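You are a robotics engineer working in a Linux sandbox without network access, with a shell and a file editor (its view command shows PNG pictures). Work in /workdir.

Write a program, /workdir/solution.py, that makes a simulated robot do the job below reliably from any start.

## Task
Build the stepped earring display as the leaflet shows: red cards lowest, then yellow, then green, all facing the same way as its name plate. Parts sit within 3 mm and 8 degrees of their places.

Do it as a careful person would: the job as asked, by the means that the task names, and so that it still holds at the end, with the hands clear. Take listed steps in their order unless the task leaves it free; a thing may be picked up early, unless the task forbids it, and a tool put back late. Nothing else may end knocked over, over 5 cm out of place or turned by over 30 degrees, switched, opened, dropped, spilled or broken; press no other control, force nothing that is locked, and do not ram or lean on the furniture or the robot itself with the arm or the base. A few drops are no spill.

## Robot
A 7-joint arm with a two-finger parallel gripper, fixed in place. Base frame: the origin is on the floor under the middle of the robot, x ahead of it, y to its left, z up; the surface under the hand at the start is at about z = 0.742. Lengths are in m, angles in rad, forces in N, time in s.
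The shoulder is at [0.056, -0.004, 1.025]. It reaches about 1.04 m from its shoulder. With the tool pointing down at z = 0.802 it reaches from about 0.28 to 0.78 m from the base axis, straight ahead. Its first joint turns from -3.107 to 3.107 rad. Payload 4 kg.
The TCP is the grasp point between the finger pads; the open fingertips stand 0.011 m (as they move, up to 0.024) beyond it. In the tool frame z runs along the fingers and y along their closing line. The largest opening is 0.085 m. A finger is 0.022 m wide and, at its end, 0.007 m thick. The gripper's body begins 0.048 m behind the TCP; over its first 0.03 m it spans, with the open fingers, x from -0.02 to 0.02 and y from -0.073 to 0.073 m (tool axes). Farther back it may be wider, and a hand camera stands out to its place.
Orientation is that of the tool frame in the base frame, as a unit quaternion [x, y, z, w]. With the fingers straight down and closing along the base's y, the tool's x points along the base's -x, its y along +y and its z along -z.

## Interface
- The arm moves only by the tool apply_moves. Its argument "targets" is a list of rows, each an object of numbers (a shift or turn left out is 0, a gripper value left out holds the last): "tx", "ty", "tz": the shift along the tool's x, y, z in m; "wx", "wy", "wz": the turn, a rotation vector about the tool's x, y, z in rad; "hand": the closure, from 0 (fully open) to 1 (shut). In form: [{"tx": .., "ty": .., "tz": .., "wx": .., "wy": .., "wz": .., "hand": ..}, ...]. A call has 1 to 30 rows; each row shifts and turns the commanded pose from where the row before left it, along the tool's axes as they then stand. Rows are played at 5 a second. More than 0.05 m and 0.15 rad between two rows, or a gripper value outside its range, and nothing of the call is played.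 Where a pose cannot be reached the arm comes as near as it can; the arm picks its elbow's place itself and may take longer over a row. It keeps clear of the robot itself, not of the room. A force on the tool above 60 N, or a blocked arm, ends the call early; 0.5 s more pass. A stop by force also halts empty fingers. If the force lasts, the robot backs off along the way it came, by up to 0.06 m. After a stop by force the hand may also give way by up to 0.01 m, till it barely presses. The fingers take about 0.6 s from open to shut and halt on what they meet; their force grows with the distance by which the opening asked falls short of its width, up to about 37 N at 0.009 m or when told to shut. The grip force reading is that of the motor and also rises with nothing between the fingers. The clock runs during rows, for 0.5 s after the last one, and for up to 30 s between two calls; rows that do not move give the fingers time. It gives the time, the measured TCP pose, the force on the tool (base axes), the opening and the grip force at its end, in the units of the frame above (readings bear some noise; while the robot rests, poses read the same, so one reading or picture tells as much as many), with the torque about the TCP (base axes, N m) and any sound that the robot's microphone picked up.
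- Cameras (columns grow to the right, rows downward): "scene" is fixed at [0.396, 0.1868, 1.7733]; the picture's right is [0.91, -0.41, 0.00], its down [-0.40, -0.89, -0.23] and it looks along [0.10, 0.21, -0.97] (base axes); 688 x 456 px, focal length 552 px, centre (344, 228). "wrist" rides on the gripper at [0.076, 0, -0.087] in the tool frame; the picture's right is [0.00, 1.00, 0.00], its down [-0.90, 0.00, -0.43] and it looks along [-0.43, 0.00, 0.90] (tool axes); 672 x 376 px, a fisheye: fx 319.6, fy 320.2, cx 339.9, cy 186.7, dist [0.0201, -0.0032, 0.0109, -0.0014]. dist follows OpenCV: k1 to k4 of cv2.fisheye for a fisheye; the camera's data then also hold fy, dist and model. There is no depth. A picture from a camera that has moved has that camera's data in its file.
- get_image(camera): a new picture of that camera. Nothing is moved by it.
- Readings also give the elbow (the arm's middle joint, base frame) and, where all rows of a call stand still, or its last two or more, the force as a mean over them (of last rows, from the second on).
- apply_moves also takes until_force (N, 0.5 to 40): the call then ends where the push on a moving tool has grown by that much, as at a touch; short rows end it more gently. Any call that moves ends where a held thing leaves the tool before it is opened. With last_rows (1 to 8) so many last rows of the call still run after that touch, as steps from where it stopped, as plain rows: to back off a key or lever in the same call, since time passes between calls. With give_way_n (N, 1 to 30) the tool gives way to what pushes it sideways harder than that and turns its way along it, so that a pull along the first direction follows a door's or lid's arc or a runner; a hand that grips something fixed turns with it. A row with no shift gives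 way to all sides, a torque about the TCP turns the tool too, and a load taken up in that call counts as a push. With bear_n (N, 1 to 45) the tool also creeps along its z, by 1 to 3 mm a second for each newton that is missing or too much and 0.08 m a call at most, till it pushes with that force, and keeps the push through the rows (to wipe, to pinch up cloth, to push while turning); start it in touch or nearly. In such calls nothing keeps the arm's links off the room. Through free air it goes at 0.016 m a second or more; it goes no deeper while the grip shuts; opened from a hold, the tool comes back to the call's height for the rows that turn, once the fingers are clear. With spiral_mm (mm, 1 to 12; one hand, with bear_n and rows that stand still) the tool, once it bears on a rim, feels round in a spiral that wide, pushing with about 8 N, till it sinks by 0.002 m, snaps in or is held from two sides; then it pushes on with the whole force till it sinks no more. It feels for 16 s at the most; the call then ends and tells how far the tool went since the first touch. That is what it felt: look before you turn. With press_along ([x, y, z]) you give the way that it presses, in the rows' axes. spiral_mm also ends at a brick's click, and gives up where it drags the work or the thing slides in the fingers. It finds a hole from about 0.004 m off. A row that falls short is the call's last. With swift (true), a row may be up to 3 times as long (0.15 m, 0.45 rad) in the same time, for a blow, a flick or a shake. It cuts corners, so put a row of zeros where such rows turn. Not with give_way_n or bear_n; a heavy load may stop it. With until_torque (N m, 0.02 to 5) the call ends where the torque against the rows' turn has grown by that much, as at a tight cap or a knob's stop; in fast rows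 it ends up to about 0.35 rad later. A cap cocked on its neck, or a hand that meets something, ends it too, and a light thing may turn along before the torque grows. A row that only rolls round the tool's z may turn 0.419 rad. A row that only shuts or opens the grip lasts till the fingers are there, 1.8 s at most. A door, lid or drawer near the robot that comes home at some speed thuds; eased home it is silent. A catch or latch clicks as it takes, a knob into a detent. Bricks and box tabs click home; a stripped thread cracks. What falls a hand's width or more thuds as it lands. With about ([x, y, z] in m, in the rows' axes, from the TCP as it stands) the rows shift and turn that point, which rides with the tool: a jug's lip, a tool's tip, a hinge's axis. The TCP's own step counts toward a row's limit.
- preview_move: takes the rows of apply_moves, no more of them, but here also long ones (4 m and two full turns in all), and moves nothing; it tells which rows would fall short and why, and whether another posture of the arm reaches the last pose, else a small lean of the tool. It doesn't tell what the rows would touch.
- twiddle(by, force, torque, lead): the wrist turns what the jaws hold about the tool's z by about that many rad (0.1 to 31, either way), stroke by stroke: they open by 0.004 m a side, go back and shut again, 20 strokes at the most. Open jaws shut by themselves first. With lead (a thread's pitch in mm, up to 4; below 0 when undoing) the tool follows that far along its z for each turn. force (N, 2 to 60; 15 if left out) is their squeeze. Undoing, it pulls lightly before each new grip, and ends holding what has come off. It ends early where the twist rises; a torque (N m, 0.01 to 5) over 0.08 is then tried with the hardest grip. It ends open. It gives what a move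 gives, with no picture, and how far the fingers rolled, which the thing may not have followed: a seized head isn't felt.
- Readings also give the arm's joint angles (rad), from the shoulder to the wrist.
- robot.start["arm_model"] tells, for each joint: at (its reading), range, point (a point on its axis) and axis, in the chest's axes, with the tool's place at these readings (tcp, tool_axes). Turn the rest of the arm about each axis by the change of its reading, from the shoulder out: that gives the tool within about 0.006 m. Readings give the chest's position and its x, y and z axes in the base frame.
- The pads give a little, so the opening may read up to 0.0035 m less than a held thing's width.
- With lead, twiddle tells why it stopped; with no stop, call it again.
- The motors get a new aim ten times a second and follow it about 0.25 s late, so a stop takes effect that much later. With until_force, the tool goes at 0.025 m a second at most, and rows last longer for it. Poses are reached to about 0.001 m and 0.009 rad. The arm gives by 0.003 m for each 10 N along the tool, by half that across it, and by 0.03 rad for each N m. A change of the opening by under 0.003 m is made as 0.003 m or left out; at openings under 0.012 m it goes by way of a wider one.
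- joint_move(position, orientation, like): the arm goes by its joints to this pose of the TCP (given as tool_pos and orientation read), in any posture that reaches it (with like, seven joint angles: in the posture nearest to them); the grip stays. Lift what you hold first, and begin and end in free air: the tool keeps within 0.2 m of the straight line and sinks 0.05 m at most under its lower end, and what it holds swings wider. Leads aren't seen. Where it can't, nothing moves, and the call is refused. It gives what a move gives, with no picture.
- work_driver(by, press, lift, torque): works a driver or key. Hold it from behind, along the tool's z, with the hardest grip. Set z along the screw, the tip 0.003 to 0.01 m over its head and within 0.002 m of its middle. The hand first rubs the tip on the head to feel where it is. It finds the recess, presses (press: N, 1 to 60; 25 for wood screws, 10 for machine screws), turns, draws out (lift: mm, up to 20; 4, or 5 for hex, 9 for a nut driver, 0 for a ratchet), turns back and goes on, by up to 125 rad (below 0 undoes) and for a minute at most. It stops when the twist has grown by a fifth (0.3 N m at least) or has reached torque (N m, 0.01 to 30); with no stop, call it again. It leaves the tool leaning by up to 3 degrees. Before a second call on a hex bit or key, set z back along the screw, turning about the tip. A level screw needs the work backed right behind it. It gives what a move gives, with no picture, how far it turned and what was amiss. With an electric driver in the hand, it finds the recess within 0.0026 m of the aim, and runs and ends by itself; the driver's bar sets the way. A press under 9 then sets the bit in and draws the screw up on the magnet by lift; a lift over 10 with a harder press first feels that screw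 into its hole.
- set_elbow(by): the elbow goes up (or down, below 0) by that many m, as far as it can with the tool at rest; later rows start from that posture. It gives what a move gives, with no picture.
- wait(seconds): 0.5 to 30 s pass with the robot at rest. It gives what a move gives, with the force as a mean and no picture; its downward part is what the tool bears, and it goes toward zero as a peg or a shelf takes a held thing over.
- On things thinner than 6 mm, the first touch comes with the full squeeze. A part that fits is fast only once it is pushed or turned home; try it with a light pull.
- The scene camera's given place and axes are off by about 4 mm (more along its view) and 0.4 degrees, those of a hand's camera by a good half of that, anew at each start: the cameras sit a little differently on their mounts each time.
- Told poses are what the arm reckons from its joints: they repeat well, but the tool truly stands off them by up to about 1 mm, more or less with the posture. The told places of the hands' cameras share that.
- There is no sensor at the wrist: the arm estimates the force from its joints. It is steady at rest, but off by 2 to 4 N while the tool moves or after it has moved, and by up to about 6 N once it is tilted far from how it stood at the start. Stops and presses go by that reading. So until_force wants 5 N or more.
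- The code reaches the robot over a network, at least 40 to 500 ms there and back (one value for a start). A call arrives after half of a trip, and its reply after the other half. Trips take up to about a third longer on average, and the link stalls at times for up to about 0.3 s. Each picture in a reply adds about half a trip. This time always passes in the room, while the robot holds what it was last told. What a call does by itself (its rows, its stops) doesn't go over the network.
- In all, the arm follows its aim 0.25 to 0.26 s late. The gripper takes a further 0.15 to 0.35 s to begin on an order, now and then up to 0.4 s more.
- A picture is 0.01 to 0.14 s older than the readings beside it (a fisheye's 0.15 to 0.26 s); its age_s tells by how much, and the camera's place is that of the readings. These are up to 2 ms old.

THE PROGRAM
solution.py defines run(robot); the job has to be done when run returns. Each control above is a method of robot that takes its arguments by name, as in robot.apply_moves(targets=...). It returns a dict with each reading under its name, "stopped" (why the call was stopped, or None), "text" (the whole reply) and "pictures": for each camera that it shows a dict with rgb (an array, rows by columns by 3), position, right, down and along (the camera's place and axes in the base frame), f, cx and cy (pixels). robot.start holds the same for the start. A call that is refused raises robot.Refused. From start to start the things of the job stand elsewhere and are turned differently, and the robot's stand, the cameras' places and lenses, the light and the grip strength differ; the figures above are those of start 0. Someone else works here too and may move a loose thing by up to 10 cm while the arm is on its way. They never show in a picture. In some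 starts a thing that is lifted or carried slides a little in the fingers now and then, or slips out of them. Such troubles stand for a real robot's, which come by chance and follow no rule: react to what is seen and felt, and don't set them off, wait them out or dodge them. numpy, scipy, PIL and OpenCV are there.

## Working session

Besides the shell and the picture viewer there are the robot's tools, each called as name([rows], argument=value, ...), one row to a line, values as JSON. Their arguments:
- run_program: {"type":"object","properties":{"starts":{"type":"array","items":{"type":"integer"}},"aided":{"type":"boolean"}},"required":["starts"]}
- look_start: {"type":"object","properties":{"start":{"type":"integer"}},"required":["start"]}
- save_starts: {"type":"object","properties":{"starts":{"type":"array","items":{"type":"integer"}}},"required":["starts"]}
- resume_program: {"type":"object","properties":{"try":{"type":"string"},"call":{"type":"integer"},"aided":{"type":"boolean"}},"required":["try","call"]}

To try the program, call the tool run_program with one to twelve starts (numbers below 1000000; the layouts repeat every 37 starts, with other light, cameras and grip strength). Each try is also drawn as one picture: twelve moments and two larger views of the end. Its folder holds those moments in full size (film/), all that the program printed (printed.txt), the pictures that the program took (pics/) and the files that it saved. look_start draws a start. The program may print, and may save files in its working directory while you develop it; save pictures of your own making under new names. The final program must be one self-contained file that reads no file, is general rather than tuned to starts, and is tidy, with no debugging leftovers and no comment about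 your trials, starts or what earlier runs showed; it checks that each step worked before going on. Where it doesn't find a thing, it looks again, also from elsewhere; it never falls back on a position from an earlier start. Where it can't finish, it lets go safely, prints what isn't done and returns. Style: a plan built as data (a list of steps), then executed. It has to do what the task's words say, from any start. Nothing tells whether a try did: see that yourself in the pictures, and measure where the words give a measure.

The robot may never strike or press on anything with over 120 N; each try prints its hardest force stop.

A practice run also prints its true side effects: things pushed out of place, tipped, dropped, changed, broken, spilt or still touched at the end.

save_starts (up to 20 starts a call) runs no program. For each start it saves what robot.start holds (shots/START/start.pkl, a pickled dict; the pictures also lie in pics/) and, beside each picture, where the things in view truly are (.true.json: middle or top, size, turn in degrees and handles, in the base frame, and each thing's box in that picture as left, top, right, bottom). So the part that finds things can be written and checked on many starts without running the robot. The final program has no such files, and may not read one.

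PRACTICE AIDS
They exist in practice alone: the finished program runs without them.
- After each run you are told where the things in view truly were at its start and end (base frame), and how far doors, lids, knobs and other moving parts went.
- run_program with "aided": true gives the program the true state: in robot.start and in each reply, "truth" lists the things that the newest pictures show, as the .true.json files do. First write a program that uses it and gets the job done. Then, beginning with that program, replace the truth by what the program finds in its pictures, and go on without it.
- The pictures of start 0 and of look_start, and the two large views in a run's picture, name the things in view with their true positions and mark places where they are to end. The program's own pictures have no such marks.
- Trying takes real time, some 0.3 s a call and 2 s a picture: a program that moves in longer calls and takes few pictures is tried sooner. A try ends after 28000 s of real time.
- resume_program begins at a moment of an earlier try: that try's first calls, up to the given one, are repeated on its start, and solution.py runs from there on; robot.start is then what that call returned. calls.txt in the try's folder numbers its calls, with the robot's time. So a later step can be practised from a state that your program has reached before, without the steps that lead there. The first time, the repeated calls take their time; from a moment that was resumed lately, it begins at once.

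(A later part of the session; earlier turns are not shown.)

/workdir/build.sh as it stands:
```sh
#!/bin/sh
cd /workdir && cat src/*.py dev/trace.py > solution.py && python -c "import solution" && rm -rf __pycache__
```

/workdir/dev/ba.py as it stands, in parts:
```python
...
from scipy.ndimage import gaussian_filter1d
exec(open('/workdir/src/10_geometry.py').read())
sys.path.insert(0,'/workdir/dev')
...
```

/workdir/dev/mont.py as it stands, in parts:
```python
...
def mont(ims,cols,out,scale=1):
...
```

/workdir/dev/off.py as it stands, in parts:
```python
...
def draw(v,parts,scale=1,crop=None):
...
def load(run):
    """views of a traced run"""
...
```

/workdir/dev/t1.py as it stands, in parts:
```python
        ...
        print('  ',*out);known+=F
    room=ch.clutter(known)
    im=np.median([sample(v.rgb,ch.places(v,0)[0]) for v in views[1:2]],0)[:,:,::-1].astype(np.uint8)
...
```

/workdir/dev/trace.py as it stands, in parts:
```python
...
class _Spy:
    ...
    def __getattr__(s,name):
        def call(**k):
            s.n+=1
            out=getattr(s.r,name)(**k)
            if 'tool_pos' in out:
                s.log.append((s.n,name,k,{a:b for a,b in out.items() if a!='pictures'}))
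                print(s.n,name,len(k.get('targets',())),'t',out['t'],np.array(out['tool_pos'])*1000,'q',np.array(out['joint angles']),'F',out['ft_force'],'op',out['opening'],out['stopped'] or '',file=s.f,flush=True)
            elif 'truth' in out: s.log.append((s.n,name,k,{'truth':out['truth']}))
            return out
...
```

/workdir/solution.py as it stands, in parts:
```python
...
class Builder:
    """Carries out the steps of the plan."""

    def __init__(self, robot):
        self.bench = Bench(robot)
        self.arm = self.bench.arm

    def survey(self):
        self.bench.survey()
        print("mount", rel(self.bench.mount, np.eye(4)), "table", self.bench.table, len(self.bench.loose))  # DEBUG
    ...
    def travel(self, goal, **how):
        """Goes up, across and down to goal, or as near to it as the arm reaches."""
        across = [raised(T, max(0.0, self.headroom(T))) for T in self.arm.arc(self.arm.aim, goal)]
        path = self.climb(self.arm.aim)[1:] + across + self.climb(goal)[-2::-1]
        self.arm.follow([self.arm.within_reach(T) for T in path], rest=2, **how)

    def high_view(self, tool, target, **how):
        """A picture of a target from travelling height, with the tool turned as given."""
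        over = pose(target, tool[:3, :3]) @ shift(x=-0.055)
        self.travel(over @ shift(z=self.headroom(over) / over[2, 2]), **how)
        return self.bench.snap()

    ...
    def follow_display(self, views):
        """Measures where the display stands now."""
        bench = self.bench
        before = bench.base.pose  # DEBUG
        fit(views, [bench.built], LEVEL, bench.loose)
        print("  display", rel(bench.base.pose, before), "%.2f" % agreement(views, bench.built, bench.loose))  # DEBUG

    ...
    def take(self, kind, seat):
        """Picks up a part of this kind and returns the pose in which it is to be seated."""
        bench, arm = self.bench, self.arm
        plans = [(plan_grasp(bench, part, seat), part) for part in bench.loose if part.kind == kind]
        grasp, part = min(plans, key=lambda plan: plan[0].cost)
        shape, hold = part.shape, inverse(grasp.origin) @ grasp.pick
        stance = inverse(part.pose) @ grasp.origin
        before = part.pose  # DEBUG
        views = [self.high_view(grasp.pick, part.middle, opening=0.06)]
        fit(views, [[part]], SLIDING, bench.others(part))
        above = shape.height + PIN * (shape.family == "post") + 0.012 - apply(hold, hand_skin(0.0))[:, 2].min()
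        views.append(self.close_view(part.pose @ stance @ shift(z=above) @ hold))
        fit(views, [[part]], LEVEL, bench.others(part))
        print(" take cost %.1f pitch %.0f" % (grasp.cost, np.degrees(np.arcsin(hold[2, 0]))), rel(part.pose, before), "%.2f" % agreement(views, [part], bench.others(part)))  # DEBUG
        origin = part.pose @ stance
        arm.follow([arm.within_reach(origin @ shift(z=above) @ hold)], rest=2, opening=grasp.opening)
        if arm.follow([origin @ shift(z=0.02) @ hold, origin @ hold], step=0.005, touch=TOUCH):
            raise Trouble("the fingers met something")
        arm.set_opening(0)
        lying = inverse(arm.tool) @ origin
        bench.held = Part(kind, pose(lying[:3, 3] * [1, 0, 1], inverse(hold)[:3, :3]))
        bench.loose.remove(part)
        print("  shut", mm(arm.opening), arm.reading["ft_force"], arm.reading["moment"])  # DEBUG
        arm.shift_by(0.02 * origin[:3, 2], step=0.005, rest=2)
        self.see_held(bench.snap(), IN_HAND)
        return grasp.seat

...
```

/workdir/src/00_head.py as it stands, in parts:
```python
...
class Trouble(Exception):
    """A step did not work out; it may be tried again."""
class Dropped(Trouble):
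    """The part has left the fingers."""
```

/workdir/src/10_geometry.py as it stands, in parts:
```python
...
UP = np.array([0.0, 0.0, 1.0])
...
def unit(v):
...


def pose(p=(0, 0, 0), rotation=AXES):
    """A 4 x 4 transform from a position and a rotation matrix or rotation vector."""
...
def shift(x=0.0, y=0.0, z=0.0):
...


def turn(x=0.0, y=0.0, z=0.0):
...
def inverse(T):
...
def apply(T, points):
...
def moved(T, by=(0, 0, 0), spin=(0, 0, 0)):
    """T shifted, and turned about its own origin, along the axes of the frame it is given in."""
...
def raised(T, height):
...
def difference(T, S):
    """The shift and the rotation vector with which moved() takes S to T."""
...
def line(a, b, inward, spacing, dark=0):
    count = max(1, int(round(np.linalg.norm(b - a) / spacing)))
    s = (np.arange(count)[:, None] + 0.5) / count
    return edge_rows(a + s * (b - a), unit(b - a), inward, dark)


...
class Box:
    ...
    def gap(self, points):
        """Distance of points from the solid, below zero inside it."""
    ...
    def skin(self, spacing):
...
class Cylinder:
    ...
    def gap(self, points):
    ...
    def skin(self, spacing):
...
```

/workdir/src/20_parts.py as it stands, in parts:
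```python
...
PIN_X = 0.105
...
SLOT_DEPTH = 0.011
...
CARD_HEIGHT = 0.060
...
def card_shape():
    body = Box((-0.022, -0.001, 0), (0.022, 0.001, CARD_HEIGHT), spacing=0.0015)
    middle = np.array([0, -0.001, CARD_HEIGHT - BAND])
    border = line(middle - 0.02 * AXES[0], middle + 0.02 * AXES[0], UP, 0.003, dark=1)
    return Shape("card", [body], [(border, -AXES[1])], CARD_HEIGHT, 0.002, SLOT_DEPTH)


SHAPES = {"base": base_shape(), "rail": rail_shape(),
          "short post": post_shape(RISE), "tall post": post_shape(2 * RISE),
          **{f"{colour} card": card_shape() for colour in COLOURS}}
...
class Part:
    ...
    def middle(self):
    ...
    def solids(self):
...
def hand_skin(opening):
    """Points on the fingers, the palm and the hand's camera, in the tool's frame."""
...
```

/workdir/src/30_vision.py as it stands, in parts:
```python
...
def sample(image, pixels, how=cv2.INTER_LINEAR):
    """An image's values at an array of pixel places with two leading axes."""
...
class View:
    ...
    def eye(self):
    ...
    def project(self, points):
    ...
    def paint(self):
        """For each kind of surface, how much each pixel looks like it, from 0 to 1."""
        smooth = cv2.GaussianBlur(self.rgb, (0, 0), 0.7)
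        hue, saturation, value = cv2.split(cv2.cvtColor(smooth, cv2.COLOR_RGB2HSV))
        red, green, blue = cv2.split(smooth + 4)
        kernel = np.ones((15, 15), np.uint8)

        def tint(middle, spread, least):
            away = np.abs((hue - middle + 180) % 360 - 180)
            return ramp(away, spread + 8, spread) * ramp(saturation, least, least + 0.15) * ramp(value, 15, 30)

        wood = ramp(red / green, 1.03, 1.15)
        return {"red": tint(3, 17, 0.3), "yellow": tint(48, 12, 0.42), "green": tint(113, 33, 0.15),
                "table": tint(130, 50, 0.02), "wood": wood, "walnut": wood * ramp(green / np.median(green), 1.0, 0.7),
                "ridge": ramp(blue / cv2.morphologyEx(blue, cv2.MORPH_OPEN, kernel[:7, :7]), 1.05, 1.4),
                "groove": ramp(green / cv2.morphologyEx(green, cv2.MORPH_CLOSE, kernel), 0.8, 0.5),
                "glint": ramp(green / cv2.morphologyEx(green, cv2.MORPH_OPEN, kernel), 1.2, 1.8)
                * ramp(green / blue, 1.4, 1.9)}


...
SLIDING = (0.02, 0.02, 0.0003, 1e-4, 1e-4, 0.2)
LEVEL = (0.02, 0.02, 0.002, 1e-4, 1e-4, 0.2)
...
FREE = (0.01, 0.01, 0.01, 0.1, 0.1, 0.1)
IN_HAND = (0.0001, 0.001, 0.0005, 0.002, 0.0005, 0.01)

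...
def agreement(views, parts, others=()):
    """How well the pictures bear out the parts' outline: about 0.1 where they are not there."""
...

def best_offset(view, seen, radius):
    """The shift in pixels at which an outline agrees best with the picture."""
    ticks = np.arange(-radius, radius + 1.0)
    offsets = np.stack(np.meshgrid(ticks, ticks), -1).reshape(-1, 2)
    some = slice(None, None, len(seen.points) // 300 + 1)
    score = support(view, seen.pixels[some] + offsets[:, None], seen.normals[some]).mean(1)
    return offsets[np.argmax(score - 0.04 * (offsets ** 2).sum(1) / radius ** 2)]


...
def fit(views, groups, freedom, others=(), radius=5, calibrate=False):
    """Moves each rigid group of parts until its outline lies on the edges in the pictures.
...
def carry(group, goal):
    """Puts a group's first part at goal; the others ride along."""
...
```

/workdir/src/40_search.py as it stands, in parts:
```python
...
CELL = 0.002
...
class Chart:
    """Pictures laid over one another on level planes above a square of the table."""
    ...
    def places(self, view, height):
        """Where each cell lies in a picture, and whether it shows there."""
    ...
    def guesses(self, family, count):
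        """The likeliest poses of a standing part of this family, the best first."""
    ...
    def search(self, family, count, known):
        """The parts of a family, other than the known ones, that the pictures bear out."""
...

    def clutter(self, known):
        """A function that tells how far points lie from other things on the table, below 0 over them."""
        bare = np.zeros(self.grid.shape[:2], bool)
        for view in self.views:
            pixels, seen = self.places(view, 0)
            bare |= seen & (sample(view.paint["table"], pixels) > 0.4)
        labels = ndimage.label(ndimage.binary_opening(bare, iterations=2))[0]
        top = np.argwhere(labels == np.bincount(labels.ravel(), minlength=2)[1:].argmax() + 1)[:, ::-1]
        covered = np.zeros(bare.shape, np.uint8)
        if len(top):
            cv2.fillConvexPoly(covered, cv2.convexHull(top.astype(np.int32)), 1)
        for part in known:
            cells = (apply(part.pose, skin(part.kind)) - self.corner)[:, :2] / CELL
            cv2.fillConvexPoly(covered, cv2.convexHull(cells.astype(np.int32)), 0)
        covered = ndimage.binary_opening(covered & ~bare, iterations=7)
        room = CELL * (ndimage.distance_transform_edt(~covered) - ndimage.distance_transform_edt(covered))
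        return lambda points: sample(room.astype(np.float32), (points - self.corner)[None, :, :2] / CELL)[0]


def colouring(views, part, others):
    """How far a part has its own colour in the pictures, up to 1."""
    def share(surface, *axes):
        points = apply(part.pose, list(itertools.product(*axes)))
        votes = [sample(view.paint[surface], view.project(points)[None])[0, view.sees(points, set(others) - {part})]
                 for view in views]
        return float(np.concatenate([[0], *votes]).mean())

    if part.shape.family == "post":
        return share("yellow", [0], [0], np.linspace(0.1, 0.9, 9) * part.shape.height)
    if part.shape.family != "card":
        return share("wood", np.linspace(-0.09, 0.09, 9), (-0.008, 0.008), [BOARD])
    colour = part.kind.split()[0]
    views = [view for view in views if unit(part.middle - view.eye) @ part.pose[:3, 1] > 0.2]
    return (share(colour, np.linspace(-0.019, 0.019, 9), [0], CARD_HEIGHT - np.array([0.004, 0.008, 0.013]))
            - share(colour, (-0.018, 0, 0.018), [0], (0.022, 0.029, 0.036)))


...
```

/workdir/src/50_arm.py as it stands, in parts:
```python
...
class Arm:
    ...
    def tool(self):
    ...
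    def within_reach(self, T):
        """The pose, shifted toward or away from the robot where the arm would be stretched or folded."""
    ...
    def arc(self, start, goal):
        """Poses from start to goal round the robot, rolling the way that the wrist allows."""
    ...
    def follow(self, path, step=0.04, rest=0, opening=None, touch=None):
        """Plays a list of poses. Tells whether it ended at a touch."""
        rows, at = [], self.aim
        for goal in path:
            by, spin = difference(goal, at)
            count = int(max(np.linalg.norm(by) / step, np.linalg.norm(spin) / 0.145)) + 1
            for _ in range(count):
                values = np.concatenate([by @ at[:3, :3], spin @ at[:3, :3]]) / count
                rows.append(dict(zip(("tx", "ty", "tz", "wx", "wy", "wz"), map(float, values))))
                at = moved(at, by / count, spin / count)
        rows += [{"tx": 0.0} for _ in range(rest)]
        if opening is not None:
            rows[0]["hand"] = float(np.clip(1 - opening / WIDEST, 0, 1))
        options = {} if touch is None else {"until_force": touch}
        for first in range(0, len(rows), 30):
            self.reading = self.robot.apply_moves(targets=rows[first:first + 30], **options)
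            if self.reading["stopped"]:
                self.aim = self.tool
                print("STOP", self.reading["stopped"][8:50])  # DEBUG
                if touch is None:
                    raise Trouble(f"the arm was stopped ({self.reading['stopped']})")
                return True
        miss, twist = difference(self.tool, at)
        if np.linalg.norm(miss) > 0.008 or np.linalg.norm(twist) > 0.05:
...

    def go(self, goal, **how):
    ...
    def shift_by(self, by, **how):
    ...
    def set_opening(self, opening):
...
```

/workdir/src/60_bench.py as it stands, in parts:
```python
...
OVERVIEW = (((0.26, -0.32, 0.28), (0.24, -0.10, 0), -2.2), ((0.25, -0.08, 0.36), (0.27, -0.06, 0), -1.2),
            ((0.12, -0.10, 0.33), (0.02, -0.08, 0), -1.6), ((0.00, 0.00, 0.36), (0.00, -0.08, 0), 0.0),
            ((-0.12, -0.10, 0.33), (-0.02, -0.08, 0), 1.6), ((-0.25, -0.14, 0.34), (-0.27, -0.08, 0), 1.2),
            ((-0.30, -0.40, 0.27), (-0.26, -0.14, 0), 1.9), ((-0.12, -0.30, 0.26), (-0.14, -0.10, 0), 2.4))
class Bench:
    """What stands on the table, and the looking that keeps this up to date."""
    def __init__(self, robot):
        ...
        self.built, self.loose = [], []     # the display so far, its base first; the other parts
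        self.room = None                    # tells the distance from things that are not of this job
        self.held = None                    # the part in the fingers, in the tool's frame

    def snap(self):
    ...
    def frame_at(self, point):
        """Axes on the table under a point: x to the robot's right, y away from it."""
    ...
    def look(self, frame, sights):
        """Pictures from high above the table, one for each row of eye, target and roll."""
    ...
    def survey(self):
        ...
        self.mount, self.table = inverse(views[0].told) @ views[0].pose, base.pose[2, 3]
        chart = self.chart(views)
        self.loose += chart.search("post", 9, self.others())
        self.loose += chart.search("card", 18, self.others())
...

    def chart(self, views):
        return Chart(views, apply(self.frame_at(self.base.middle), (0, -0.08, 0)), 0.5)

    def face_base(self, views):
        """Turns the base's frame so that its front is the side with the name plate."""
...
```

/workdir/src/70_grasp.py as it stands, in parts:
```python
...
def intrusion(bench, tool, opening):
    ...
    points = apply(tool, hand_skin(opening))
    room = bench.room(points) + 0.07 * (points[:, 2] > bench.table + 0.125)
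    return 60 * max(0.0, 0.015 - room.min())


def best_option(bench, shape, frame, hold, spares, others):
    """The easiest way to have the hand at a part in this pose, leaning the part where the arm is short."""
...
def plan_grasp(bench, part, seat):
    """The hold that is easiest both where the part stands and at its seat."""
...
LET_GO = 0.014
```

View /workdir/pics/m1.png

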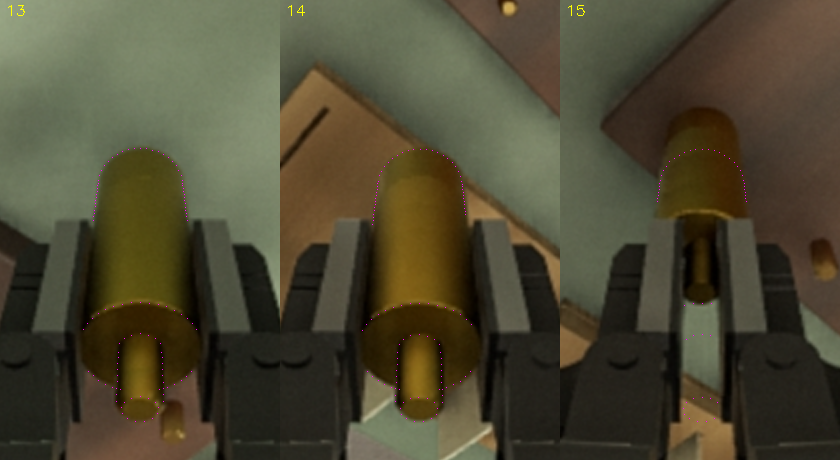

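```bash
cd /workdir && python - <<'EOF'
s=open('src/40_search.py').read()
a=s.index('    def clutter');b=s.index('def colouring')
s=s[:a].rstrip()+'''


class Tabletop:
    """Where the table ends, and where things stand on it that are not parts of the display."""

    def __init__(self, chart, known):
        self.corner, self.spots = chart.corner, chart.grid[::8, ::8].reshape(-1, 3)
        bare = np.zeros(chart.grid.shape[:2], bool)
        for view in chart.views:
            pixels, seen = chart.places(view, 0)
            bare |= seen & (sample(view.paint["table"], pixels) > 0.4)
        labels = ndimage.label(ndimage.binary_opening(bare, iterations=2))[0]
        top = self.filled(np.argwhere(labels == np.bincount(labels.ravel(), minlength=2)[1:].argmax() + 1), bare.shape)
        covered = top & ~bare
        for part in known:
            covered &= ~self.filled((apply(part.pose, skin(part.kind)) - self.corner)[:, 1::-1] / CELL, bare.shape)
        covered = ndimage.binary_opening(covered, iterations=7)
        self.from_things = ndimage.distance_transform_edt(~covered) - ndimage.distance_transform_edt(covered)
        self.from_edge = ndimage.distance_transform_edt(top)

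    @staticmethod
    def filled(cells, shape):
        mask = np.zeros(shape, np.uint8)
        if len(cells):
            cv2.fillConvexPoly(mask, cv2.convexHull(cells[:, ::-1].astype(np.int32)), 1)
        return mask > 0

    def read(self, field, points):
        cells = (np.asarray(points) - self.corner)[:, 1::-1] / CELL
        return CELL * ndimage.map_coordinates(field, cells.T, order=1, mode="nearest")

    def room(self, points):
        """How far points lie from the other things; below 0 over them."""
        return self.read(self.from_things, points)

    def inland(self, points):
        return self.read(self.from_edge, points)


'''+s[b:]
open('src/40_search.py','w').write(s)
s=open('src/60_bench.py').read()
s=s.replace("        self.room = None                    # tells the distance from things that are not of this job\n","        self.top = None\n")
a=s.index('        chart = self.chart(views)\n        self.loose +=');b=s.index('    def chart(')
s=s[:a]+'''        self.take_stock(views)
        self.face_base(views)

    def take_stock(self, views):
        chart = self.chart(views)
        self.loose = []
        for family, count in (("rail", 6), ("post", 10), ("card", 18)):
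            self.loose += chart.search(family, count, self.others())
        self.top = Tabletop(chart, self.others())

    def find_display(self, views):
        """Finds the display again, also where it has been moved."""
        here = self.base.pose
        chart = Chart(views, here[:3, 3], 0.3)
        for guess in itertools.chain([here], (guess for _ in [0] for guess in chart.guesses("base", 5))):
            carry(self.built, guess @ turn(z=np.pi * (guess[:3, 0] @ here[:3, 0] < 0)))
            fit(views, [self.built], LEVEL, radius=8)
            if agreement(views, self.built) > 0.45:
                return
        carry(self.built, here)
        raise Trouble("the display is not found")

    def look_again(self):
        views = self.look(self.frame_at(self.base.middle), OVERVIEW)
        self.find_display(views)
        self.take_stock(views)
        return views

'''+s[b:]
open('src/60_bench.py','w').write(s)
s=open('src/70_grasp.py').read()
s=s.replace("bench.room(","bench.top.room(")
open('src/70_grasp.py','w').write(s)
s=open('src/50_arm.py').read()
s=s.replace('''                if touch is None:
''','''                if "left the tool" in self.reading["stopped"]:
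                    raise Dropped("the part has slipped out of the fingers")
                if touch is None:
''')
open('src/50_arm.py','w').write(s)
s=open('src/30_vision.py').read()
s=s.replace("IN_HAND = (0.0001, 0.001, 0.0005, 0.002, 0.0005, 0.01)","IN_HAND = (0.0001, 0.0001, 0.001, 0.001, 0.001, 0.005)")
open('src/30_vision.py','w').write(s)
EOF
cat > src/80_builder.py <<'EOF'
# ---------------------------------------------------------------- handling

TRAVEL = 0.165            # the empty hand crosses the table at this height
TOUCH = 8.0               # N
ATTEMPTS = 5


def mm(values):  # DEBUG
    return np.round(np.asarray(values) * 1000, 1)  # DEBUG


def rel(T, S):  # DEBUG
    return mm(np.concatenate(difference(inverse(S) @ T, np.eye(4))))  # DEBUG


class Builder:
    """Carries out the steps of the plan."""

    def __init__(self, robot):
        self.bench = Bench(robot)
        self.arm = self.bench.arm

    def survey(self):
        self.bench.survey()
        print("mount", rel(self.bench.mount, np.eye(4)), "table %.4f" % self.bench.table, len(self.bench.loose))  # DEBUG

    # moving about

    def headroom(self, tool):
        """How far the tool has to rise from a pose to pass over things; a load is kept low."""
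        bench = self.bench
        points = apply(tool, hand_skin(0.0))
        if not bench.held:
            return bench.table + TRAVEL - points[:, 2].min()
        points = np.vstack([points[::7], apply(tool @ bench.held.pose, skin(bench.held.kind))])
        floor = bench.table + np.where(bench.top.room(points) < 0.01, 0.08, 0.02)
        for part in bench.others():
            top = apply(part.pose, skin(part.kind))[:, 2].max()
            level = np.column_stack([points[:, :2], np.full(len(points), part.middle[2])])
            near = part.shape.solids[0].gap(apply(inverse(part.pose), level)) < 0.045
            floor[near] = np.maximum(floor[near], top)
        return float((floor + 0.018 - points[:, 2]).max())

    def climb(self, tool):
        rise = max(0.0, self.headroom(tool))
        return [raised(tool, height) for height in np.linspace(0, rise, int(rise / 0.035) + 2)]

    def travel(self, goal, **how):
        """Goes up, across and down to goal, or as near to it as the arm reaches."""
        arm = self.arm
        across = [arm.aim, *arm.arc(arm.aim, goal)]
        heights = np.array([T[2, 3] + max(0.0, self.headroom(T)) for T in across])
        heights = np.minimum(np.maximum.accumulate(heights), np.maximum.accumulate(heights[::-1])[::-1])
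        across = [raised(T, z - T[2, 3]) for T, z in zip(across, ndimage.maximum_filter1d(heights, 3))]
        up, down = ([raised(T, height) for height in np.arange(0, high[2, 3] - T[2, 3] - 0.001, 0.035)]
                    for T, high in ((arm.aim, across[0]), (goal, across[-1])))
        over, down = ([arm.within_reach(T) for T in path] for path in (up[1:] + across, down[::-1]))
        if not (self.bench.held and down):
            arm.follow(over + down, rest=2, **how)
        elif arm.follow(over, **how) or arm.follow(down, step=0.01, rest=2, touch=12.0):
            raise Trouble("the part has met something on its way down")

    def high_view(self, tool, target, **how):
        """A picture of a target from travelling height, with the tool turned as given."""
        over = pose(target, tool[:3, :3]) @ shift(x=-0.055, z=-0.09)
        self.travel(over @ shift(z=max(0.0, self.headroom(over)) / over[2, 2]), **how)
        return self.bench.snap()

    def close_view(self, tool, **how):
        self.travel(tool, **how)
        return self.bench.snap()

    # the display

    def seat(self, kind, place):
        """The pose in which a part sits at its place, going by the parts that bear it."""
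        base, family = self.bench.base, SHAPES[kind].family
        nominal = base.pose @ shift(*place)
        row = [part for part in self.bench.built[1:] if abs(apply(inverse(nominal), part.middle)[1]) < 0.01]
        bearers = [part for part in row if part.shape.family == {"rail": "post", "card": "rail"}.get(family)]
        if not bearers:
            return nominal
        if family == "rail":
            ends = [post.middle for post in bearers]
        else:
            ends = apply(bearers[0].pose, [(-PIN_X, 0, 0), (PIN_X, 0, 0)])
        left, right = sorted(apply(inverse(base.pose), ends), key=lambda end: end[0])
        line_of_row = pose((*(left + right)[:2] / 2, place[2]), (0, 0, np.arctan2(*(right - left)[1::-1])))
        return base.pose @ line_of_row @ shift(x=place[0])

    def follow_display(self, views):
        """Measures where the display stands now."""
        bench = self.bench
        before = bench.base.pose
        fit(views, [bench.built], LEVEL, bench.loose)
        print("  display", rel(bench.base.pose, before), "%.2f" % agreement(views, bench.built, bench.loose))  # DEBUG
        if agreement(views[-1:], bench.built, bench.loose) < 0.35:
            carry(bench.built, before)
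            raise Trouble("the display is not where it was")

    def follow_part(self, views, part, freedom):
        """Measures where a loose part stands now."""
        others = self.bench.others(part)
        before = part.pose  # DEBUG
        fit(views, [[part]], freedom, others)
        print("  part", views[-1].index, rel(part.pose, before), "%.2f" % agreement(views[-1:], [part], others))  # DEBUG
        if agreement(views[-1:], [part], others) < 0.3:
            raise Trouble(f"the {part.kind} is not where it was")

    def follow_held(self, view):
        """Measures how the part lies in the fingers, down which it may have slid."""
        held, part = self.bench.held, view.held
        if self.arm.opening < 0.0004:
            raise Dropped(f"the {held.kind} has slipped out of the fingers")
        slides = np.arange(-0.002, 0.035, 0.0007)
        scores = [agreement([view], [Part(part.kind, raised(part.pose, -slide))]) - slide for slide in slides]
        before = part.pose  # DEBUG
        part.pose = raised(part.pose, -slides[np.argmax(scores)])
        fit([view], [[part]], IN_HAND, radius=3)
        print("  held", view.index, rel(part.pose, before), "%.2f" % agreement([view], [part]), mm(self.arm.opening))  # DEBUG
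        held.pose = inverse(view.tool) @ part.pose

    # taking a part

    def take(self, part, grasp):
        bench, arm = self.bench, self.arm
        shape, hold = part.shape, inverse(grasp.origin) @ grasp.pick
        stance = inverse(part.pose) @ grasp.origin
        print(" take cost %.1f pitch %.0f" % (grasp.cost, np.degrees(np.arcsin(hold[2, 0]))))  # DEBUG
        views = [self.high_view(grasp.pick, part.middle, opening=0.06)]
        self.follow_part(views, part, SLIDING)
        above = skin(part.kind)[:, 2].max() + 0.012 - apply(hold, hand_skin(0.0))[:, 2].min()
        views.append(self.close_view(part.pose @ stance @ shift(z=above) @ hold))
        self.follow_part(views, part, LEVEL)
        origin = part.pose @ stance
        arm.follow([arm.within_reach(origin @ shift(z=above) @ hold)], rest=2, opening=grasp.opening)
        if arm.follow([origin @ shift(z=0.02) @ hold, origin @ hold], step=0.005, touch=TOUCH):
            raise Trouble(f"the fingers have met something beside the {part.kind}")
        arm.set_opening(0)
        print("  shut", mm(arm.opening), arm.reading["ft_force"])  # DEBUG
        if abs(arm.opening - shape.width) > 0.004:
            arm.set_opening(grasp.opening)
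            raise Trouble(f"the fingers have missed the {part.kind}")
        bench.held = Part(part.kind, pose(apply(inverse(arm.tool), origin[:3, 3]) * [1, 0, 1], hold[:3, :3].T))
        bench.loose.remove(part)
        arm.shift_by(0.02 * origin[:3, 2], step=0.005, rest=2)
        self.follow_held(bench.snap())

    def let_go(self):
        arm = self.arm
        axis = (arm.tool @ self.bench.held.pose)[:3, 2]
        axis = axis if axis[2] > 0.95 else UP
        self.bench.held = None
        arm.set_opening(arm.opening + LET_GO)
        arm.follow([arm.within_reach(moved(arm.aim, height * axis)) for height in (0.02, 0.05)], step=0.01, rest=2)

    # seating it

    def put(self, kind, place):
        bench, arm, held = self.bench, self.arm, self.bench.held
        seat, depth = self.seat(kind, place), held.shape.depth
        option = best_option(bench, held.shape, seat, inverse(held.pose), (LET_GO,), bench.others())
        if option.tool is None:
            raise Trouble(f"the seat of the {kind} is out of reach")
        stance = inverse(seat) @ option.frame

        def tool_at(height):
            return self.seat(kind, place) @ stance @ shift(z=height) @ inverse(held.pose)

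        views = [self.high_view(option.tool, seat[:3, 3])]
        self.follow_held(views[-1])
        self.follow_display(views)
        views.append(self.close_view(tool_at(depth + 0.01)))
        for _ in range(4):
            self.follow_held(views[-1])
            self.follow_display(views[-1:])
            seat = self.seat(kind, place) @ stance
            print("  off", rel(views[-1].held.pose, seat))  # DEBUG
            home = pose(arm.tool[:3, 3] + seat[:3, 3] - views[-1].held.pose[:3, 3], arm.aim[:3, :3])
            axis = seat[:3, 2]
            arm.follow([moved(home, height * axis) for height in (depth + 0.005, -0.006)], step=0.002, touch=TOUCH)
            print("  down", rel(arm.tool @ held.pose, seat), arm.reading["ft_force"], arm.reading["moment"])  # DEBUG
            self.follow_held(bench.snap())
            if apply(inverse(seat), (arm.tool @ held.pose)[:3, 3])[2] < 0.003:
                self.let_go()
                return
            arm.go(arm.within_reach(tool_at(depth + 0.01)), step=0.005, rest=2)
            views.append(bench.snap())
        raise Trouble(f"the {kind} does not go into its seat")

    def confirm(self, kind, place, views):
        """Whether a part of this kind sits at its place; if so it joins the display."""
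        bench = self.bench
        part = Part(kind, self.seat(kind, place), slotted=SHAPES[kind].family == "card")
        fit(views, [[*bench.built, part]], LEVEL, bench.loose)
        fit(views, [[part]], FREE if part.slotted else SLIDING, bench.others(), radius=2)
        nominal = bench.base.pose @ shift(*place)
        print(" PLACED", views[-1].index, rel(part.pose @ shift(z=part.shape.height / 2), nominal @ shift(z=part.shape.height / 2)), "%.2f" % agreement(views, [part], bench.others()))  # DEBUG
        if agreement(views, [part], bench.others()) < 0.35:
            return False
        bench.built.append(part)
        return True

    def fit_part(self, kind, place):
        bench = self.bench
        print(kind, place, self.arm.reading["t"])  # DEBUG
        for attempt in range(ATTEMPTS):
            try:
                if attempt:
                    self.arm.follow([self.arm.within_reach(raised(self.arm.aim, height)) for height in
                                     np.linspace(0, bench.table + 0.24 - self.arm.aim[2, 3], 8)])
                    if self.confirm(kind, place, bench.look_again()):
                        return
                if not bench.held:
                    seat = self.seat(kind, place)
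                    plans = [(part, plan_grasp(bench, part, seat)) for part in bench.loose if part.kind == kind]
                    if not plans:
                        break
                    self.take(*min(plans, key=lambda plan: plan[1].cost))
                self.put(kind, place)
                views = [bench.snap(), self.high_view(self.arm.aim, self.seat(kind, place)[:3, 3], opening=0.06)]
                if self.confirm(kind, place, views):
                    return
            except Dropped as trouble:
                print(trouble)
                bench.held = None
            except Trouble as trouble:
                print(trouble)
        print("FAILED")


EOF
./build.sh
```

```text
(no output)
```

run_program(starts=[12], aided=true)

```text
start 12: the program ran to its end; ended at 2563 s after 1158 calls; force stops 0; side effects: none; picture: runs/013_start12/film.png
truly, at the start (base frame, m): display base middle [0.494, 0.4, 0.76], turned -45.0 degrees; short post middle [0.668, 0.302, 0.767], turned 166.0 degrees; short post middle [0.702, 0.089, 0.767], turned -179.0 degrees; tall post middle [0.524, 0.201, 0.782], turned 141.0 degrees; tall post middle [0.647, 0.239, 0.782], turned -91.0 degrees; card rail middle [0.334, 0.197, 0.753], turned -52.0 degrees; card rail middle [0.377, 0.29, 0.753], turned -55.0 degrees; card rail middle [0.533, 0.027, 0.753], turned 136.0 degrees; red earring card middle [0.241, 0.521, 0.78], turned -46.0 degrees; red earring card middle [0.207, 0.383, 0.78], turned -46.0 degrees; red earring card middle [0.337, 0.507, 0.78], turned -46.0 degrees; yellow earring card middle [0.155, 0.438, 0.78], turned -46.0 degrees; yellow earring card middle [0.294, 0.466, 0.78], turned -46.0 degrees; yellow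 earring card middle [0.328, 0.604, 0.78], turned -46.0 degrees; green earring card middle [0.198, 0.479, 0.78], turned -46.0 degrees; green earring card middle [0.285, 0.562, 0.78], turned -46.0 degrees
truly, at the end (base frame, m): display base middle [0.494, 0.4, 0.76], turned -45.0 degrees; short post middle [0.419, 0.474, 0.783], turned -165.0 degrees; short post middle [0.568, 0.327, 0.783], turned -14.0 degrees; tall post middle [0.458, 0.513, 0.798], turned 155.0 degrees; tall post middle [0.607, 0.366, 0.798], turned -76.0 degrees; card rail middle [0.532, 0.439, 0.829], turned -45.0 degrees; card rail middle [0.494, 0.4, 0.799], turned -45.0 degrees; card rail middle [0.455, 0.362, 0.769], turned -45.0 degrees; red earring card middle [0.454, 0.362, 0.801], turned -45.0 degrees; red earring card middle [0.207, 0.383, 0.78], turned -46.0 degrees; red earring card middle [0.468, 0.287, 0.756], turned -43.0 degrees; yellow earring card middle [0.155, 0.438, 0.78], turned -46.0 degrees; yellow earring card middle [0.294, 0.466, 0.78], turned -46.0 degrees; yellow earring card middle [0.538, 0.357, 0.826], turned -45.0 degrees; green earring card middle [0.498, 0.396, 0.83], turned -43.0 degrees; green earring card middle [0.285, 0.562, 0.78], turned -46.0 degrees
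cpu 454 pics 500
```

```bash
cd /workdir && cut -c1-170 runs/013*/out.txt | tr -s ' ' | grep -v -e display -e STOP -e ' part ' | head -130
```

```text
plate [0.0, 2.797222137451172]
mount [ 3.2 -2.4 0.2 1.7 -7. -2.6] table 0.7441 16
tall post (-0.105, 0.055, 0.016) 49.8
 take cost 0.0 pitch 0
 shut 22.1 [-0.8, 1.5, 2.8]
 held 13 [ 0. -0.1 1.4 3. -0.3 0. ] 0.61 22.1
 held 14 [ 0.1 -0.1 -0.7 0.9 0. -0. ] 0.53 22.1
 held 15 [ 0. -0.1 1.1 1.2 -0.4 0. ] 0.51 22.1
 off [ 1.2 0.9 24.6 -0.8 0.1 -3.4]
 down [-0.1 0.3 1.3 -0.8 0.1 -3.4] [-1.5, -0.6, 2.8] [0.15, -0.16, -0.01]
 held 16 [ 0. -0. -0.6 0.4 -0.5 0. ] 0.60 22.1
 PLACED 18 [ 0.1 0. 0.3 -0. 0. 6.1] 0.67
tall post (0.105, 0.055, 0.016) 111.5
 take cost 0.0 pitch 0
 shut 22.1 [-1.8, 1.0, 0.4]
 held 21 [ 0. -0.1 2.1 1.9 -0.8 -0. ] 0.60 22.1
 held 22 [ 0.1 -0.1 -0.8 1.1 -0.6 0.1] 0.59 22.1
 held 23 [ 0. 0. 0.9 0.9 -0.4 0.1] 0.60 22.1
 off [ 1.3 -0.2 26.3 -4. -0.6 1.9]
 down [ 0.6 -0. 2.1 -4. -0.6 1.9] [-0.8, 0.4, 1.2] [-0.11, -0.04, -0.01]
 held 24 [ 0. -0. -0.9 0.8 -0.5 0.1] 0.59 22.1
 PLACED 26 [-0.1 -0.2 0.1 -0. 0. 7.1] 0.67
short post (-0.105, 0.0, 0.016) 148.4
 take cost 1.1 pitch -14
 shut 22.1 [-0.7, 0.2, 0.8]
 held 29 [-0. -0.1 -0.3 0.6 -0.2 0.1] 0.61 22.1
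 held 30 [-0. -0. 0.4 0.5 -0.3 -0. ] 0.61 22.1
 held 31 [-0. -0.1 0.1 0.6 -0.2 -0. ] 0.49 22.1
 off [-0.1 -0. 24. 1. 0.9 -0.9]
 down [-0.3 0.2 0.5 1. 0.9 -0.9] [-2.1, -2.0, 3.1] [0.05, -0.35, -0.09]
 held 32 [-0. -0.1 0.2 0.3 -0.3 -0. ] 0.43 22.1
 PLACED 34 [ 0.1 -0.2 0.3 0. 0. 1. ] 0.61
short post (0.105, 0.0, 0.016) 192.9
 take cost 0.5 pitch 0
 shut 21.8 [-2.3, -0.3, 1.4]
 held 37 [ 0. -0.1 0.1 0.3 -0.1 0. ] 0.53 21.8
 held 38 [-0. -0.1 0.2 0.3 -0.2 0. ] 0.44 21.8
 held 39 [-0. -0. 0.6 0. -0.1 0. ] 0.45 21.8
 off [ 1.3 0.3 24.2 -1.1 -2. -3.8]
 down [ 0.1 -0. 1. -1.1 -2. -3.8] [-2.0, -0.9, 2.3] [0.09, -0.22, 0.01]
 held 40 [ 0. -0. -0.2 0.1 -0.1 0. ] 0.46 21.8
 PLACED 42 [-0.2 -0. 0.2 0. 0. 2.3] 0.73
rail (0, -0.055, 0.016) 245.6
 take cost 1.1 pitch 0
 shut 25.8 [-0.2, -0.8, 2.2]
 held 45 [-0. -0.1 0.1 0.2 -0.2 -1.8] 0.80 25.8
 held 46 [-0. -0.1 -0. 0.1 -0.3 -0.3] 0.86 25.8
 held 47 [ 0. -0.1 0.4 0.1 -0.2 0.4] 0.84 25.8
 off [-0.9 0.5 24.2 -0.4 -3.3 3.8]
 down [ 0.1 0.8 2.6 -1.2 -1.5 3.8] [0.9, 0.3, 0.9] [-0.15, 0.2, -0.16]
 held 48 [ 0.1 -0. -0. 0. 0.1 -1.2] 0.92 25.8
 PLACED 50 [-0.4 0.1 0.8 0. -0. 0.8] 0.94
rail (0, 0.0, 0.046) 286.9
 take cost 0.2 pitch 7
 shut 25.8 [-0.6, -0.1, 0.7]
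 held 53 [-0. -0.1 -0. 0.2 -0.4 -4. ] 0.79 25.8
 held 54 [-0. -0.1 0.3 0.1 -0.5 0.2] 0.78 25.8
 held 55 [-0. 0. 0.2 -0. -0.5 0.3] 0.91 25.8
 off [ 0.2 -0.7 22.8 0.3 2. -0.7]
 down [ 0.1 0.3 1.7 -0.5 3.9 -0.7] [1.3, 0.8, 1.8] [-0.09, 0.27, -0.13]
 held 56 [ 0. -0. -0.2 0.1 -0.3 0.2] 0.91 25.8
 PLACED 58 [ 0.1 -0.1 0.8 0. 0. 0.6] 0.94
rail (0, 0.055, 0.076) 329.7
 take cost 0.7 pitch -21
 shut 25.8 [-1.8, -0.9, 3.0]
 held 61 [ 0. -0.1 0.3 0.1 2.1 -0.8] 0.79 25.8
 held 62 [ 0.1 -0. -0. 0. 1.4 0.5] 0.80 25.8
 held 63 [ 0. -0. 0.2 -0. 0.3 -0.1] 0.83 25.8
 off [-0.2 0.2 23.7 3.7 -0.4 3.1]
 down [ 0.1 0.2 1.3 1.9 -1.2 3.5] [-1.7, -0.3, 1.1] [-0.06, -0.15, -0.01]
 held 64 [ 0. -0.1 -0.2 0.1 0.6 -1. ] 0.77 25.8
 PLACED 66 [ 0.3 -0.1 0.7 0. 0. -1.7] 0.90
green card (-0.062, 0.055, 0.081) 366.7
 take cost 0.0 pitch 0
 shut 2.4 [-1.0, 1.6, 1.5]
 held 69 [ 0. -0.1 2.4 0. 0.1 -1.7] 0.80 2.4
 held 70 [ 0. -0.1 1.9 -0.3 0.1 -2.2] 0.80 2.4
 held 71 [ 0. -0. 2.1 0.2 0.1 -0.6] 0.80 2.4
 off [ 0.2 -0.6 22.9 -3.2 -3.1 -1.3]
 down [-0.2 0.7 7.9 -0.3 0.3 0.6] [-1.1, 1.8, 1.6] [-0.22, -0.14, -0.05]
 held 72 [ 0. -0. 2.7 -0.6 0. -0.7] 0.73 2.4
 held 73 [ 0. -0.1 2. -0.3 0.1 -5.1] 0.66 2.4
 off [ 0.5 0.1 23.2 -1.2 0.3 -5.7]
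 down [-0.3 -0.3 12.5 -1.2 0.3 -5.7] [-0.7, 1.6, 0.7] [-0.27, 0.0, 0.02]
 held 74 [-0. -0.1 3.3 0.1 -0.1 -4.1] 0.68 2.4
 held 75 [ 0. -0. 2.1 0.3 0. -1.7] 0.76 2.4
 off [-0.2 -0.1 23.4 -0.8 0.3 -2.2]
 down [-0.1 -0.3 18.2 -2.6 -0.5 -2.2] [-1.3, 1.9, 0.9] [-0.33, -0.05, 0.06]
 held 76 [ 0. 0. 1.8 -0.1 0.1 -0.5] 0.70 2.4
 held 77 [0. 0. 2.4 0. 0. 0.1] 0.74 2.4
 off [-0.3 0. 23.8 -0.9 0.3 -2.2]
 down [ 0. 0.5 22.7 -2.7 -0.5 -2.2] [-0.8, 1.8, 1.1] [-0.38, -0.12, 0.0]
 held 78 [0. 0. 1.7 0.9 0. 0.8] 0.69 2.4
the green card does not go into its seat
 PLACED 87 [ 2.8 -0.3 -7.9 -99. -14.7 -37.7] 0.16
 held 88 [ 0. -0.1 -17.8 0.2 0.1 5.2] 0.68 2.4
 held 89 [ 0. 0. 2.2 -0.4 0.1 2.8] 0.79 2.4
 off [ 0.8 0.2 23.5 6.5 -5.3 6.9]
 down [ 0.6 0.9 19.9 6.5 -5.3 6.9] [-3.1, 0.6, 1.6] [-0.05, -0.31, 0.05]
 held 90 [ 0. -0.1 2.3 -0.9 -0. -2.9] 0.76 2.4
 held 91 [ 0. -0. 1.9 -0.2 0.1 0.4] 0.83 2.4
 off [-0.2 -0.2 22.6 0.4 1.3 -4.9]
 down [-0.6 0.1 13.1 0.4 1.3 -4.9] [-2.1, 0.6, 1.8] [-0.19, -0.28, 0.0]
 held 92 [ 0. 0. 1.6 -0.8 0. 2.7] 0.73 2.4
 held 93 [ 0.1 -0.1 -8.9 0.4 0.1 -0. ] 0.53 2.4
 off [-0. -0.2 11.8 1.8 2.2 -2. ]
 down [-0.4 0.1 5.5 -0. 1.4 -2. ] [-0.9, 0.3, 1.8] [-0.13, 0.0, -0.02]
 held 94 [-0. 0. 2.8 -1.2 -0. -2.1] 0.68 2.4
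 held 95 [ 0. -0. 2.2 -0.5 0.1 -1.2] 0.81 2.4
 off [-0.1 -0.8 23.3 -1.8 1.5 2.1]
 down [ 0.6 0.1 10.9 -1.8 1.5 2.1] [-1.9, 0.6, 0.1] [-0.11, -0.15, 0.01]
 held 96 [ 0. -0. 2.2 -0.7 0. -0.4] 0.75 2.4
the green card does not go into its seat
 PLACED 105 [ 1.7 -1. -5.9 -70.2 41.7 -2.2] 0.17
 held 106 [ 0. -0. -8.4 0.3 0. 4.1] 0.84 2.4
 held 107 [0. 0.1 2. 0.8 0.1 5.4] 0.79 2.4
 off [ 0.3 -1.1 22.1 -0. -2. 4.7]
 down [ 0.6 1.1 17.3 -0. -2. 4.7] [-2.0, -1.8, 2.1] [0.27, -0.2, -0.03]
 held 108 [ 0. -0. 2.2 -0.1 0.1 -1.4] 0.80 2.4
 held 109 [ 0. -0.1 1.6 -0.1 0.1 -6. ] 0.65 2.4
 off [ 0.7 -0.5 21.9 -0.1 -1.9 -3.3]
 down [-0.5 0.5 10. -0.9 -0.1 -3.3] [-2.2, 0.0, 1.8] [0.0, -0.22, 0.1]
 held 110 [ 0. -0. 2.5 -1.2 0. -0.6] 0.75 2.4
 held 111 [ 0. -0. -9.9 -0.6 0.1 -2. ] 0.83 2.4
 off [ 0.3 -0.7 11.2 -1.9 -1.9 -5.6]
 down [ 0.2 -0.1 2.6 -1.9 -1.9 -5.6] [0.1, 0.1, 2.2] [0.05, 0.16, 0.01]
 held 112 [ 0. -0. 2.3 -0.7 0. -1.4] 0.66 2.4
 held 113 [0. 0.1 1.9 0.4 0.1 6.3] 0.79 2.4
 off [ 0.2 -0.6 23.3 4.4 3.2 7.7]
 down [-0.4 0.1 17.5 2.6 2.4 7.7] [-0.4, 0.4, 1.2] [-0.1, 0.01, 0.06]
```

```bash
cd /workdir && cat > dev/t2.py <<'EOF'
exec(open('/workdir/dev/off.py').read())
log,get=load('013*');ims=[]
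for i in (69,71,72,74):
    v=get(i);v.held.pose=v.tool@log[69]['held'][1]
    ims.append(draw(v,[v.held],4,(298,105,382,340)))
mont(ims,4,'pics/m1.png')
EOF
python dev/t2.py; grep -n -e slipped -e missed -e 'not where' -e 'met some' runs/013*/out.txt | head
```

```text
507:the part has met something on its way down
512:the part has met something on its way down
533:the part has met something on its way down
538:the part has met something on its way down
544:the part has met something on its way down
549:the part has met something on its way down
668:the part has met something on its way down
673:the part has met something on its way down
```

View /workdir/pics/m1.png

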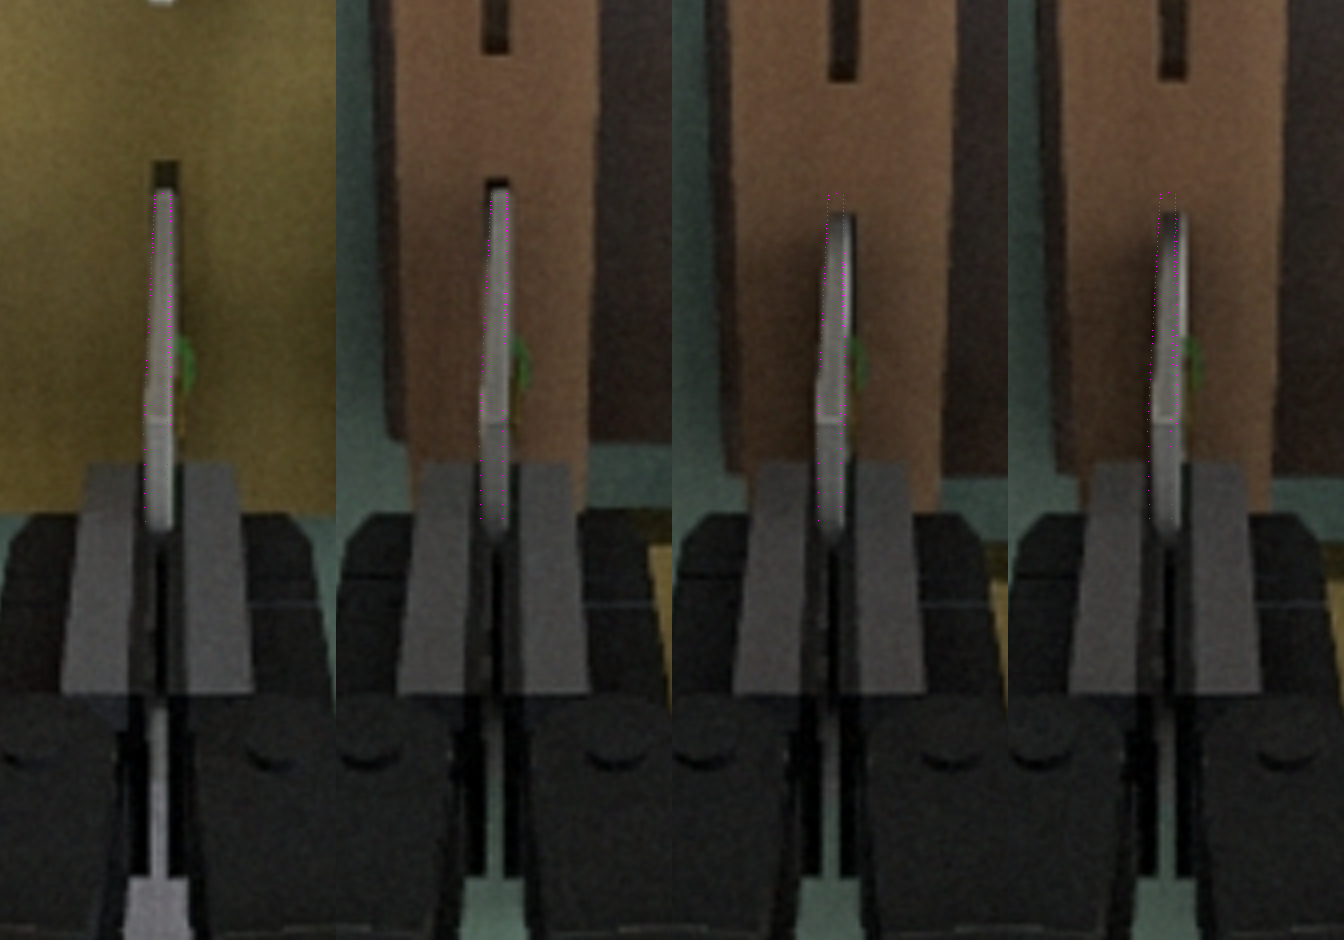

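```bash
cd /workdir && grep -n -e ' card (' -e FAILED runs/013*/out.txt | tr '\n' ';' ; echo; awk '/red card \(0, /,/red card \(0.062/' runs/013*/out.txt | tr -s ' ' | grep -v -e display -e STOP -e ' part ' | head -16
```

```text
108:green card (-0.062, 0.055, 0.081) 366.7;253:FAILED;254:green card (0, 0.055, 0.081) 755.2;394:FAILED;395:green card (0.062, 0.055, 0.081) 1125.5;502:FAILED;503:yellow card (-0.062, 0.0, 0.051000000000000004) 1402.5;539:FAILED;540:yellow card (0, 0.0, 0.051000000000000004) 1676.8;588:yellow card (0.062, 0.0, 0.051000000000000004) 1913.7;602:red card (-0.062, -0.055, 0.021) 1954.3;674:FAILED;675:red card (0, -0.055, 0.021) 2226.6;740:red card (0.062, -0.055, 0.021) 2430.2;
red card (0, -0.055, 0.021) 2226.6
 held 433 [ 0.1 0. -10.4 -0. 0.1 1.9] 0.75 2.4
 held 434 [0. 0. 1.3 0.2 0.1 0.1] 0.78 2.4
 off [ 0.6 0.2 22.8 1.6 0.2 0.4]
 down [ 0.9 0.9 21.5 0.8 2.1 -1.4] [-2.4, -0.9, 1.2] [0.04, -0.3, 0.18]
 held 435 [ 0. 0. 2.1 -0.2 0. -0.5] 0.75 2.4
 held 436 [ 0. 0. 2. 0.3 0. -0.6] 0.79 2.4
 off [-0.3 0.4 26.1 2.5 -1.6 -5.8]
 down [-1.3 0.6 25.6 4.6 3.7 -1.4] [-1.4, -0.2, 0.1] [0.01, -0.21, 0.03]
 held 437 [ 0. 0. 2.5 -0. -0.1 -1.2] 0.75 2.4
 held 438 [ 0. -0. 1.1 0.3 0.1 -1.9] 0.73 2.4
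 off [ 0.6 0.2 28.4 -0.7 1.4 3.9]
 down [ 4.3 1.1 25.4 0.6 -6.8 0.2] [-0.7, -0.1, -0.3] [-0.07, -0.11, -0.06]
 held 439 [ 0. -0. 2.2 -0.5 -0.1 -1.3] 0.66 2.4
 held 440 [ 0. -0. 2.4 -0.7 0. -2. ] 0.63 2.4
 off [ 3.1 1. 30.2 4. -2.7 -10.2]
```

```bash
cd /workdir && python - <<'EOF'
s=open('src/80_builder.py').read()
a=s.index('        slides = np.arange');b=s.index('        fit([view], [[part]], IN_HAND')
s=s[:a]+'''        slides = np.arange(0, 0.016 if held.shape.family == "card" else 0.035, 0.0007)
        scores = [likeness(view, Part(part.kind, raised(part.pose, -slide))) for slide in slides]
        before = part.pose  # DEBUG
        print("  slide", mm(slides[np.argmax(scores)]), "%.2f %.2f" % (scores[0], max(scores)), end="")  # DEBUG
        if max(scores) > max(1.4 * scores[0], 0.35):
            part.pose = raised(part.pose, -slides[np.argmax(scores)])
'''+s[b:]
s=s.replace('''            self.follow_held(bench.snap())
            if apply''','''            arm.follow([moved(home, -0.012 * axis)], step=0.002, touch=16)  # DEBUG
            print("  push", rel(arm.tool @ held.pose, seat), arm.reading["ft_force"])  # DEBUG
            self.follow_held(bench.snap())
            if apply''').replace('''        print("FAILED")''','''        raise Trouble("FAILED")''')
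open('src/80_builder.py','w').write(s)
s=open('src/30_vision.py').read()
s=s.replace("IN_HAND = (0.0001, 0.0001, 0.001,","IN_HAND = (0.0001, 0.0001, 0.0001,").replace("kernel[:7, :7]","kernel[:11, :11]")
s=s.replace('''def best_offset(''','''def likeness(view, part):
    """How well a picture bears out a held part. A card shows edge-on, as a pale stripe that ends."""
    if part.shape.family != "card":
        return agreement([view], [part])
    near_edge = 0.022 * np.sign(apply(inverse(part.pose), view.eye)[0])
    top, foot = view.project(apply(part.pose, [(-near_edge, 0, CARD_HEIGHT), (near_edge, 0, 0)]))
    stripe = sample(view.paint["ridge"], foot + np.outer(np.arange(-5.5, 6), unit(foot - top))[None])[0]
    return float(stripe[:6].mean() - stripe[6:].mean())


def best_offset(''')
open('src/30_vision.py','w').write(s)
s=open('src/20_parts.py').read()
s=s.replace("(-0.022, -0.001, 0), (0.022, 0.001,","(-0.022, -0.0012, 0), (0.022, 0.0012,").replace("[0, -0.001, CARD","[0, -0.0012, CARD").replace("CARD_HEIGHT, 0.002, SLOT_DEPTH","CARD_HEIGHT, 0.0024, SLOT_DEPTH")
open('src/20_parts.py','w').write(s)
s=open('src/10_geometry.py').read()
s=s.replace('''    count = max(1, int(round(np.linalg.norm(b - a) / spacing)))
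    s = (np.arange(count)[:, None] + 0.5) / count
''','''    count = max(2.0, np.linalg.norm(b - a) / spacing)
    s = np.linspace(0.6 / count, 1 - 0.6 / count, max(4, int(count)))[:, None]
''')
open('src/10_geometry.py','w').write(s)
EOF
./build.sh; sed -i 's/room=ch.clutter(known)/room=Tabletop(ch,known).room/' dev/t1.py; python dev/t1.py | grep -A1 tal | grep -v -e tal -e '^--' | awk '{print NF/2}' | tr '\n' ' '
```

```text
9 9 9 9 9 9 9 9 
```

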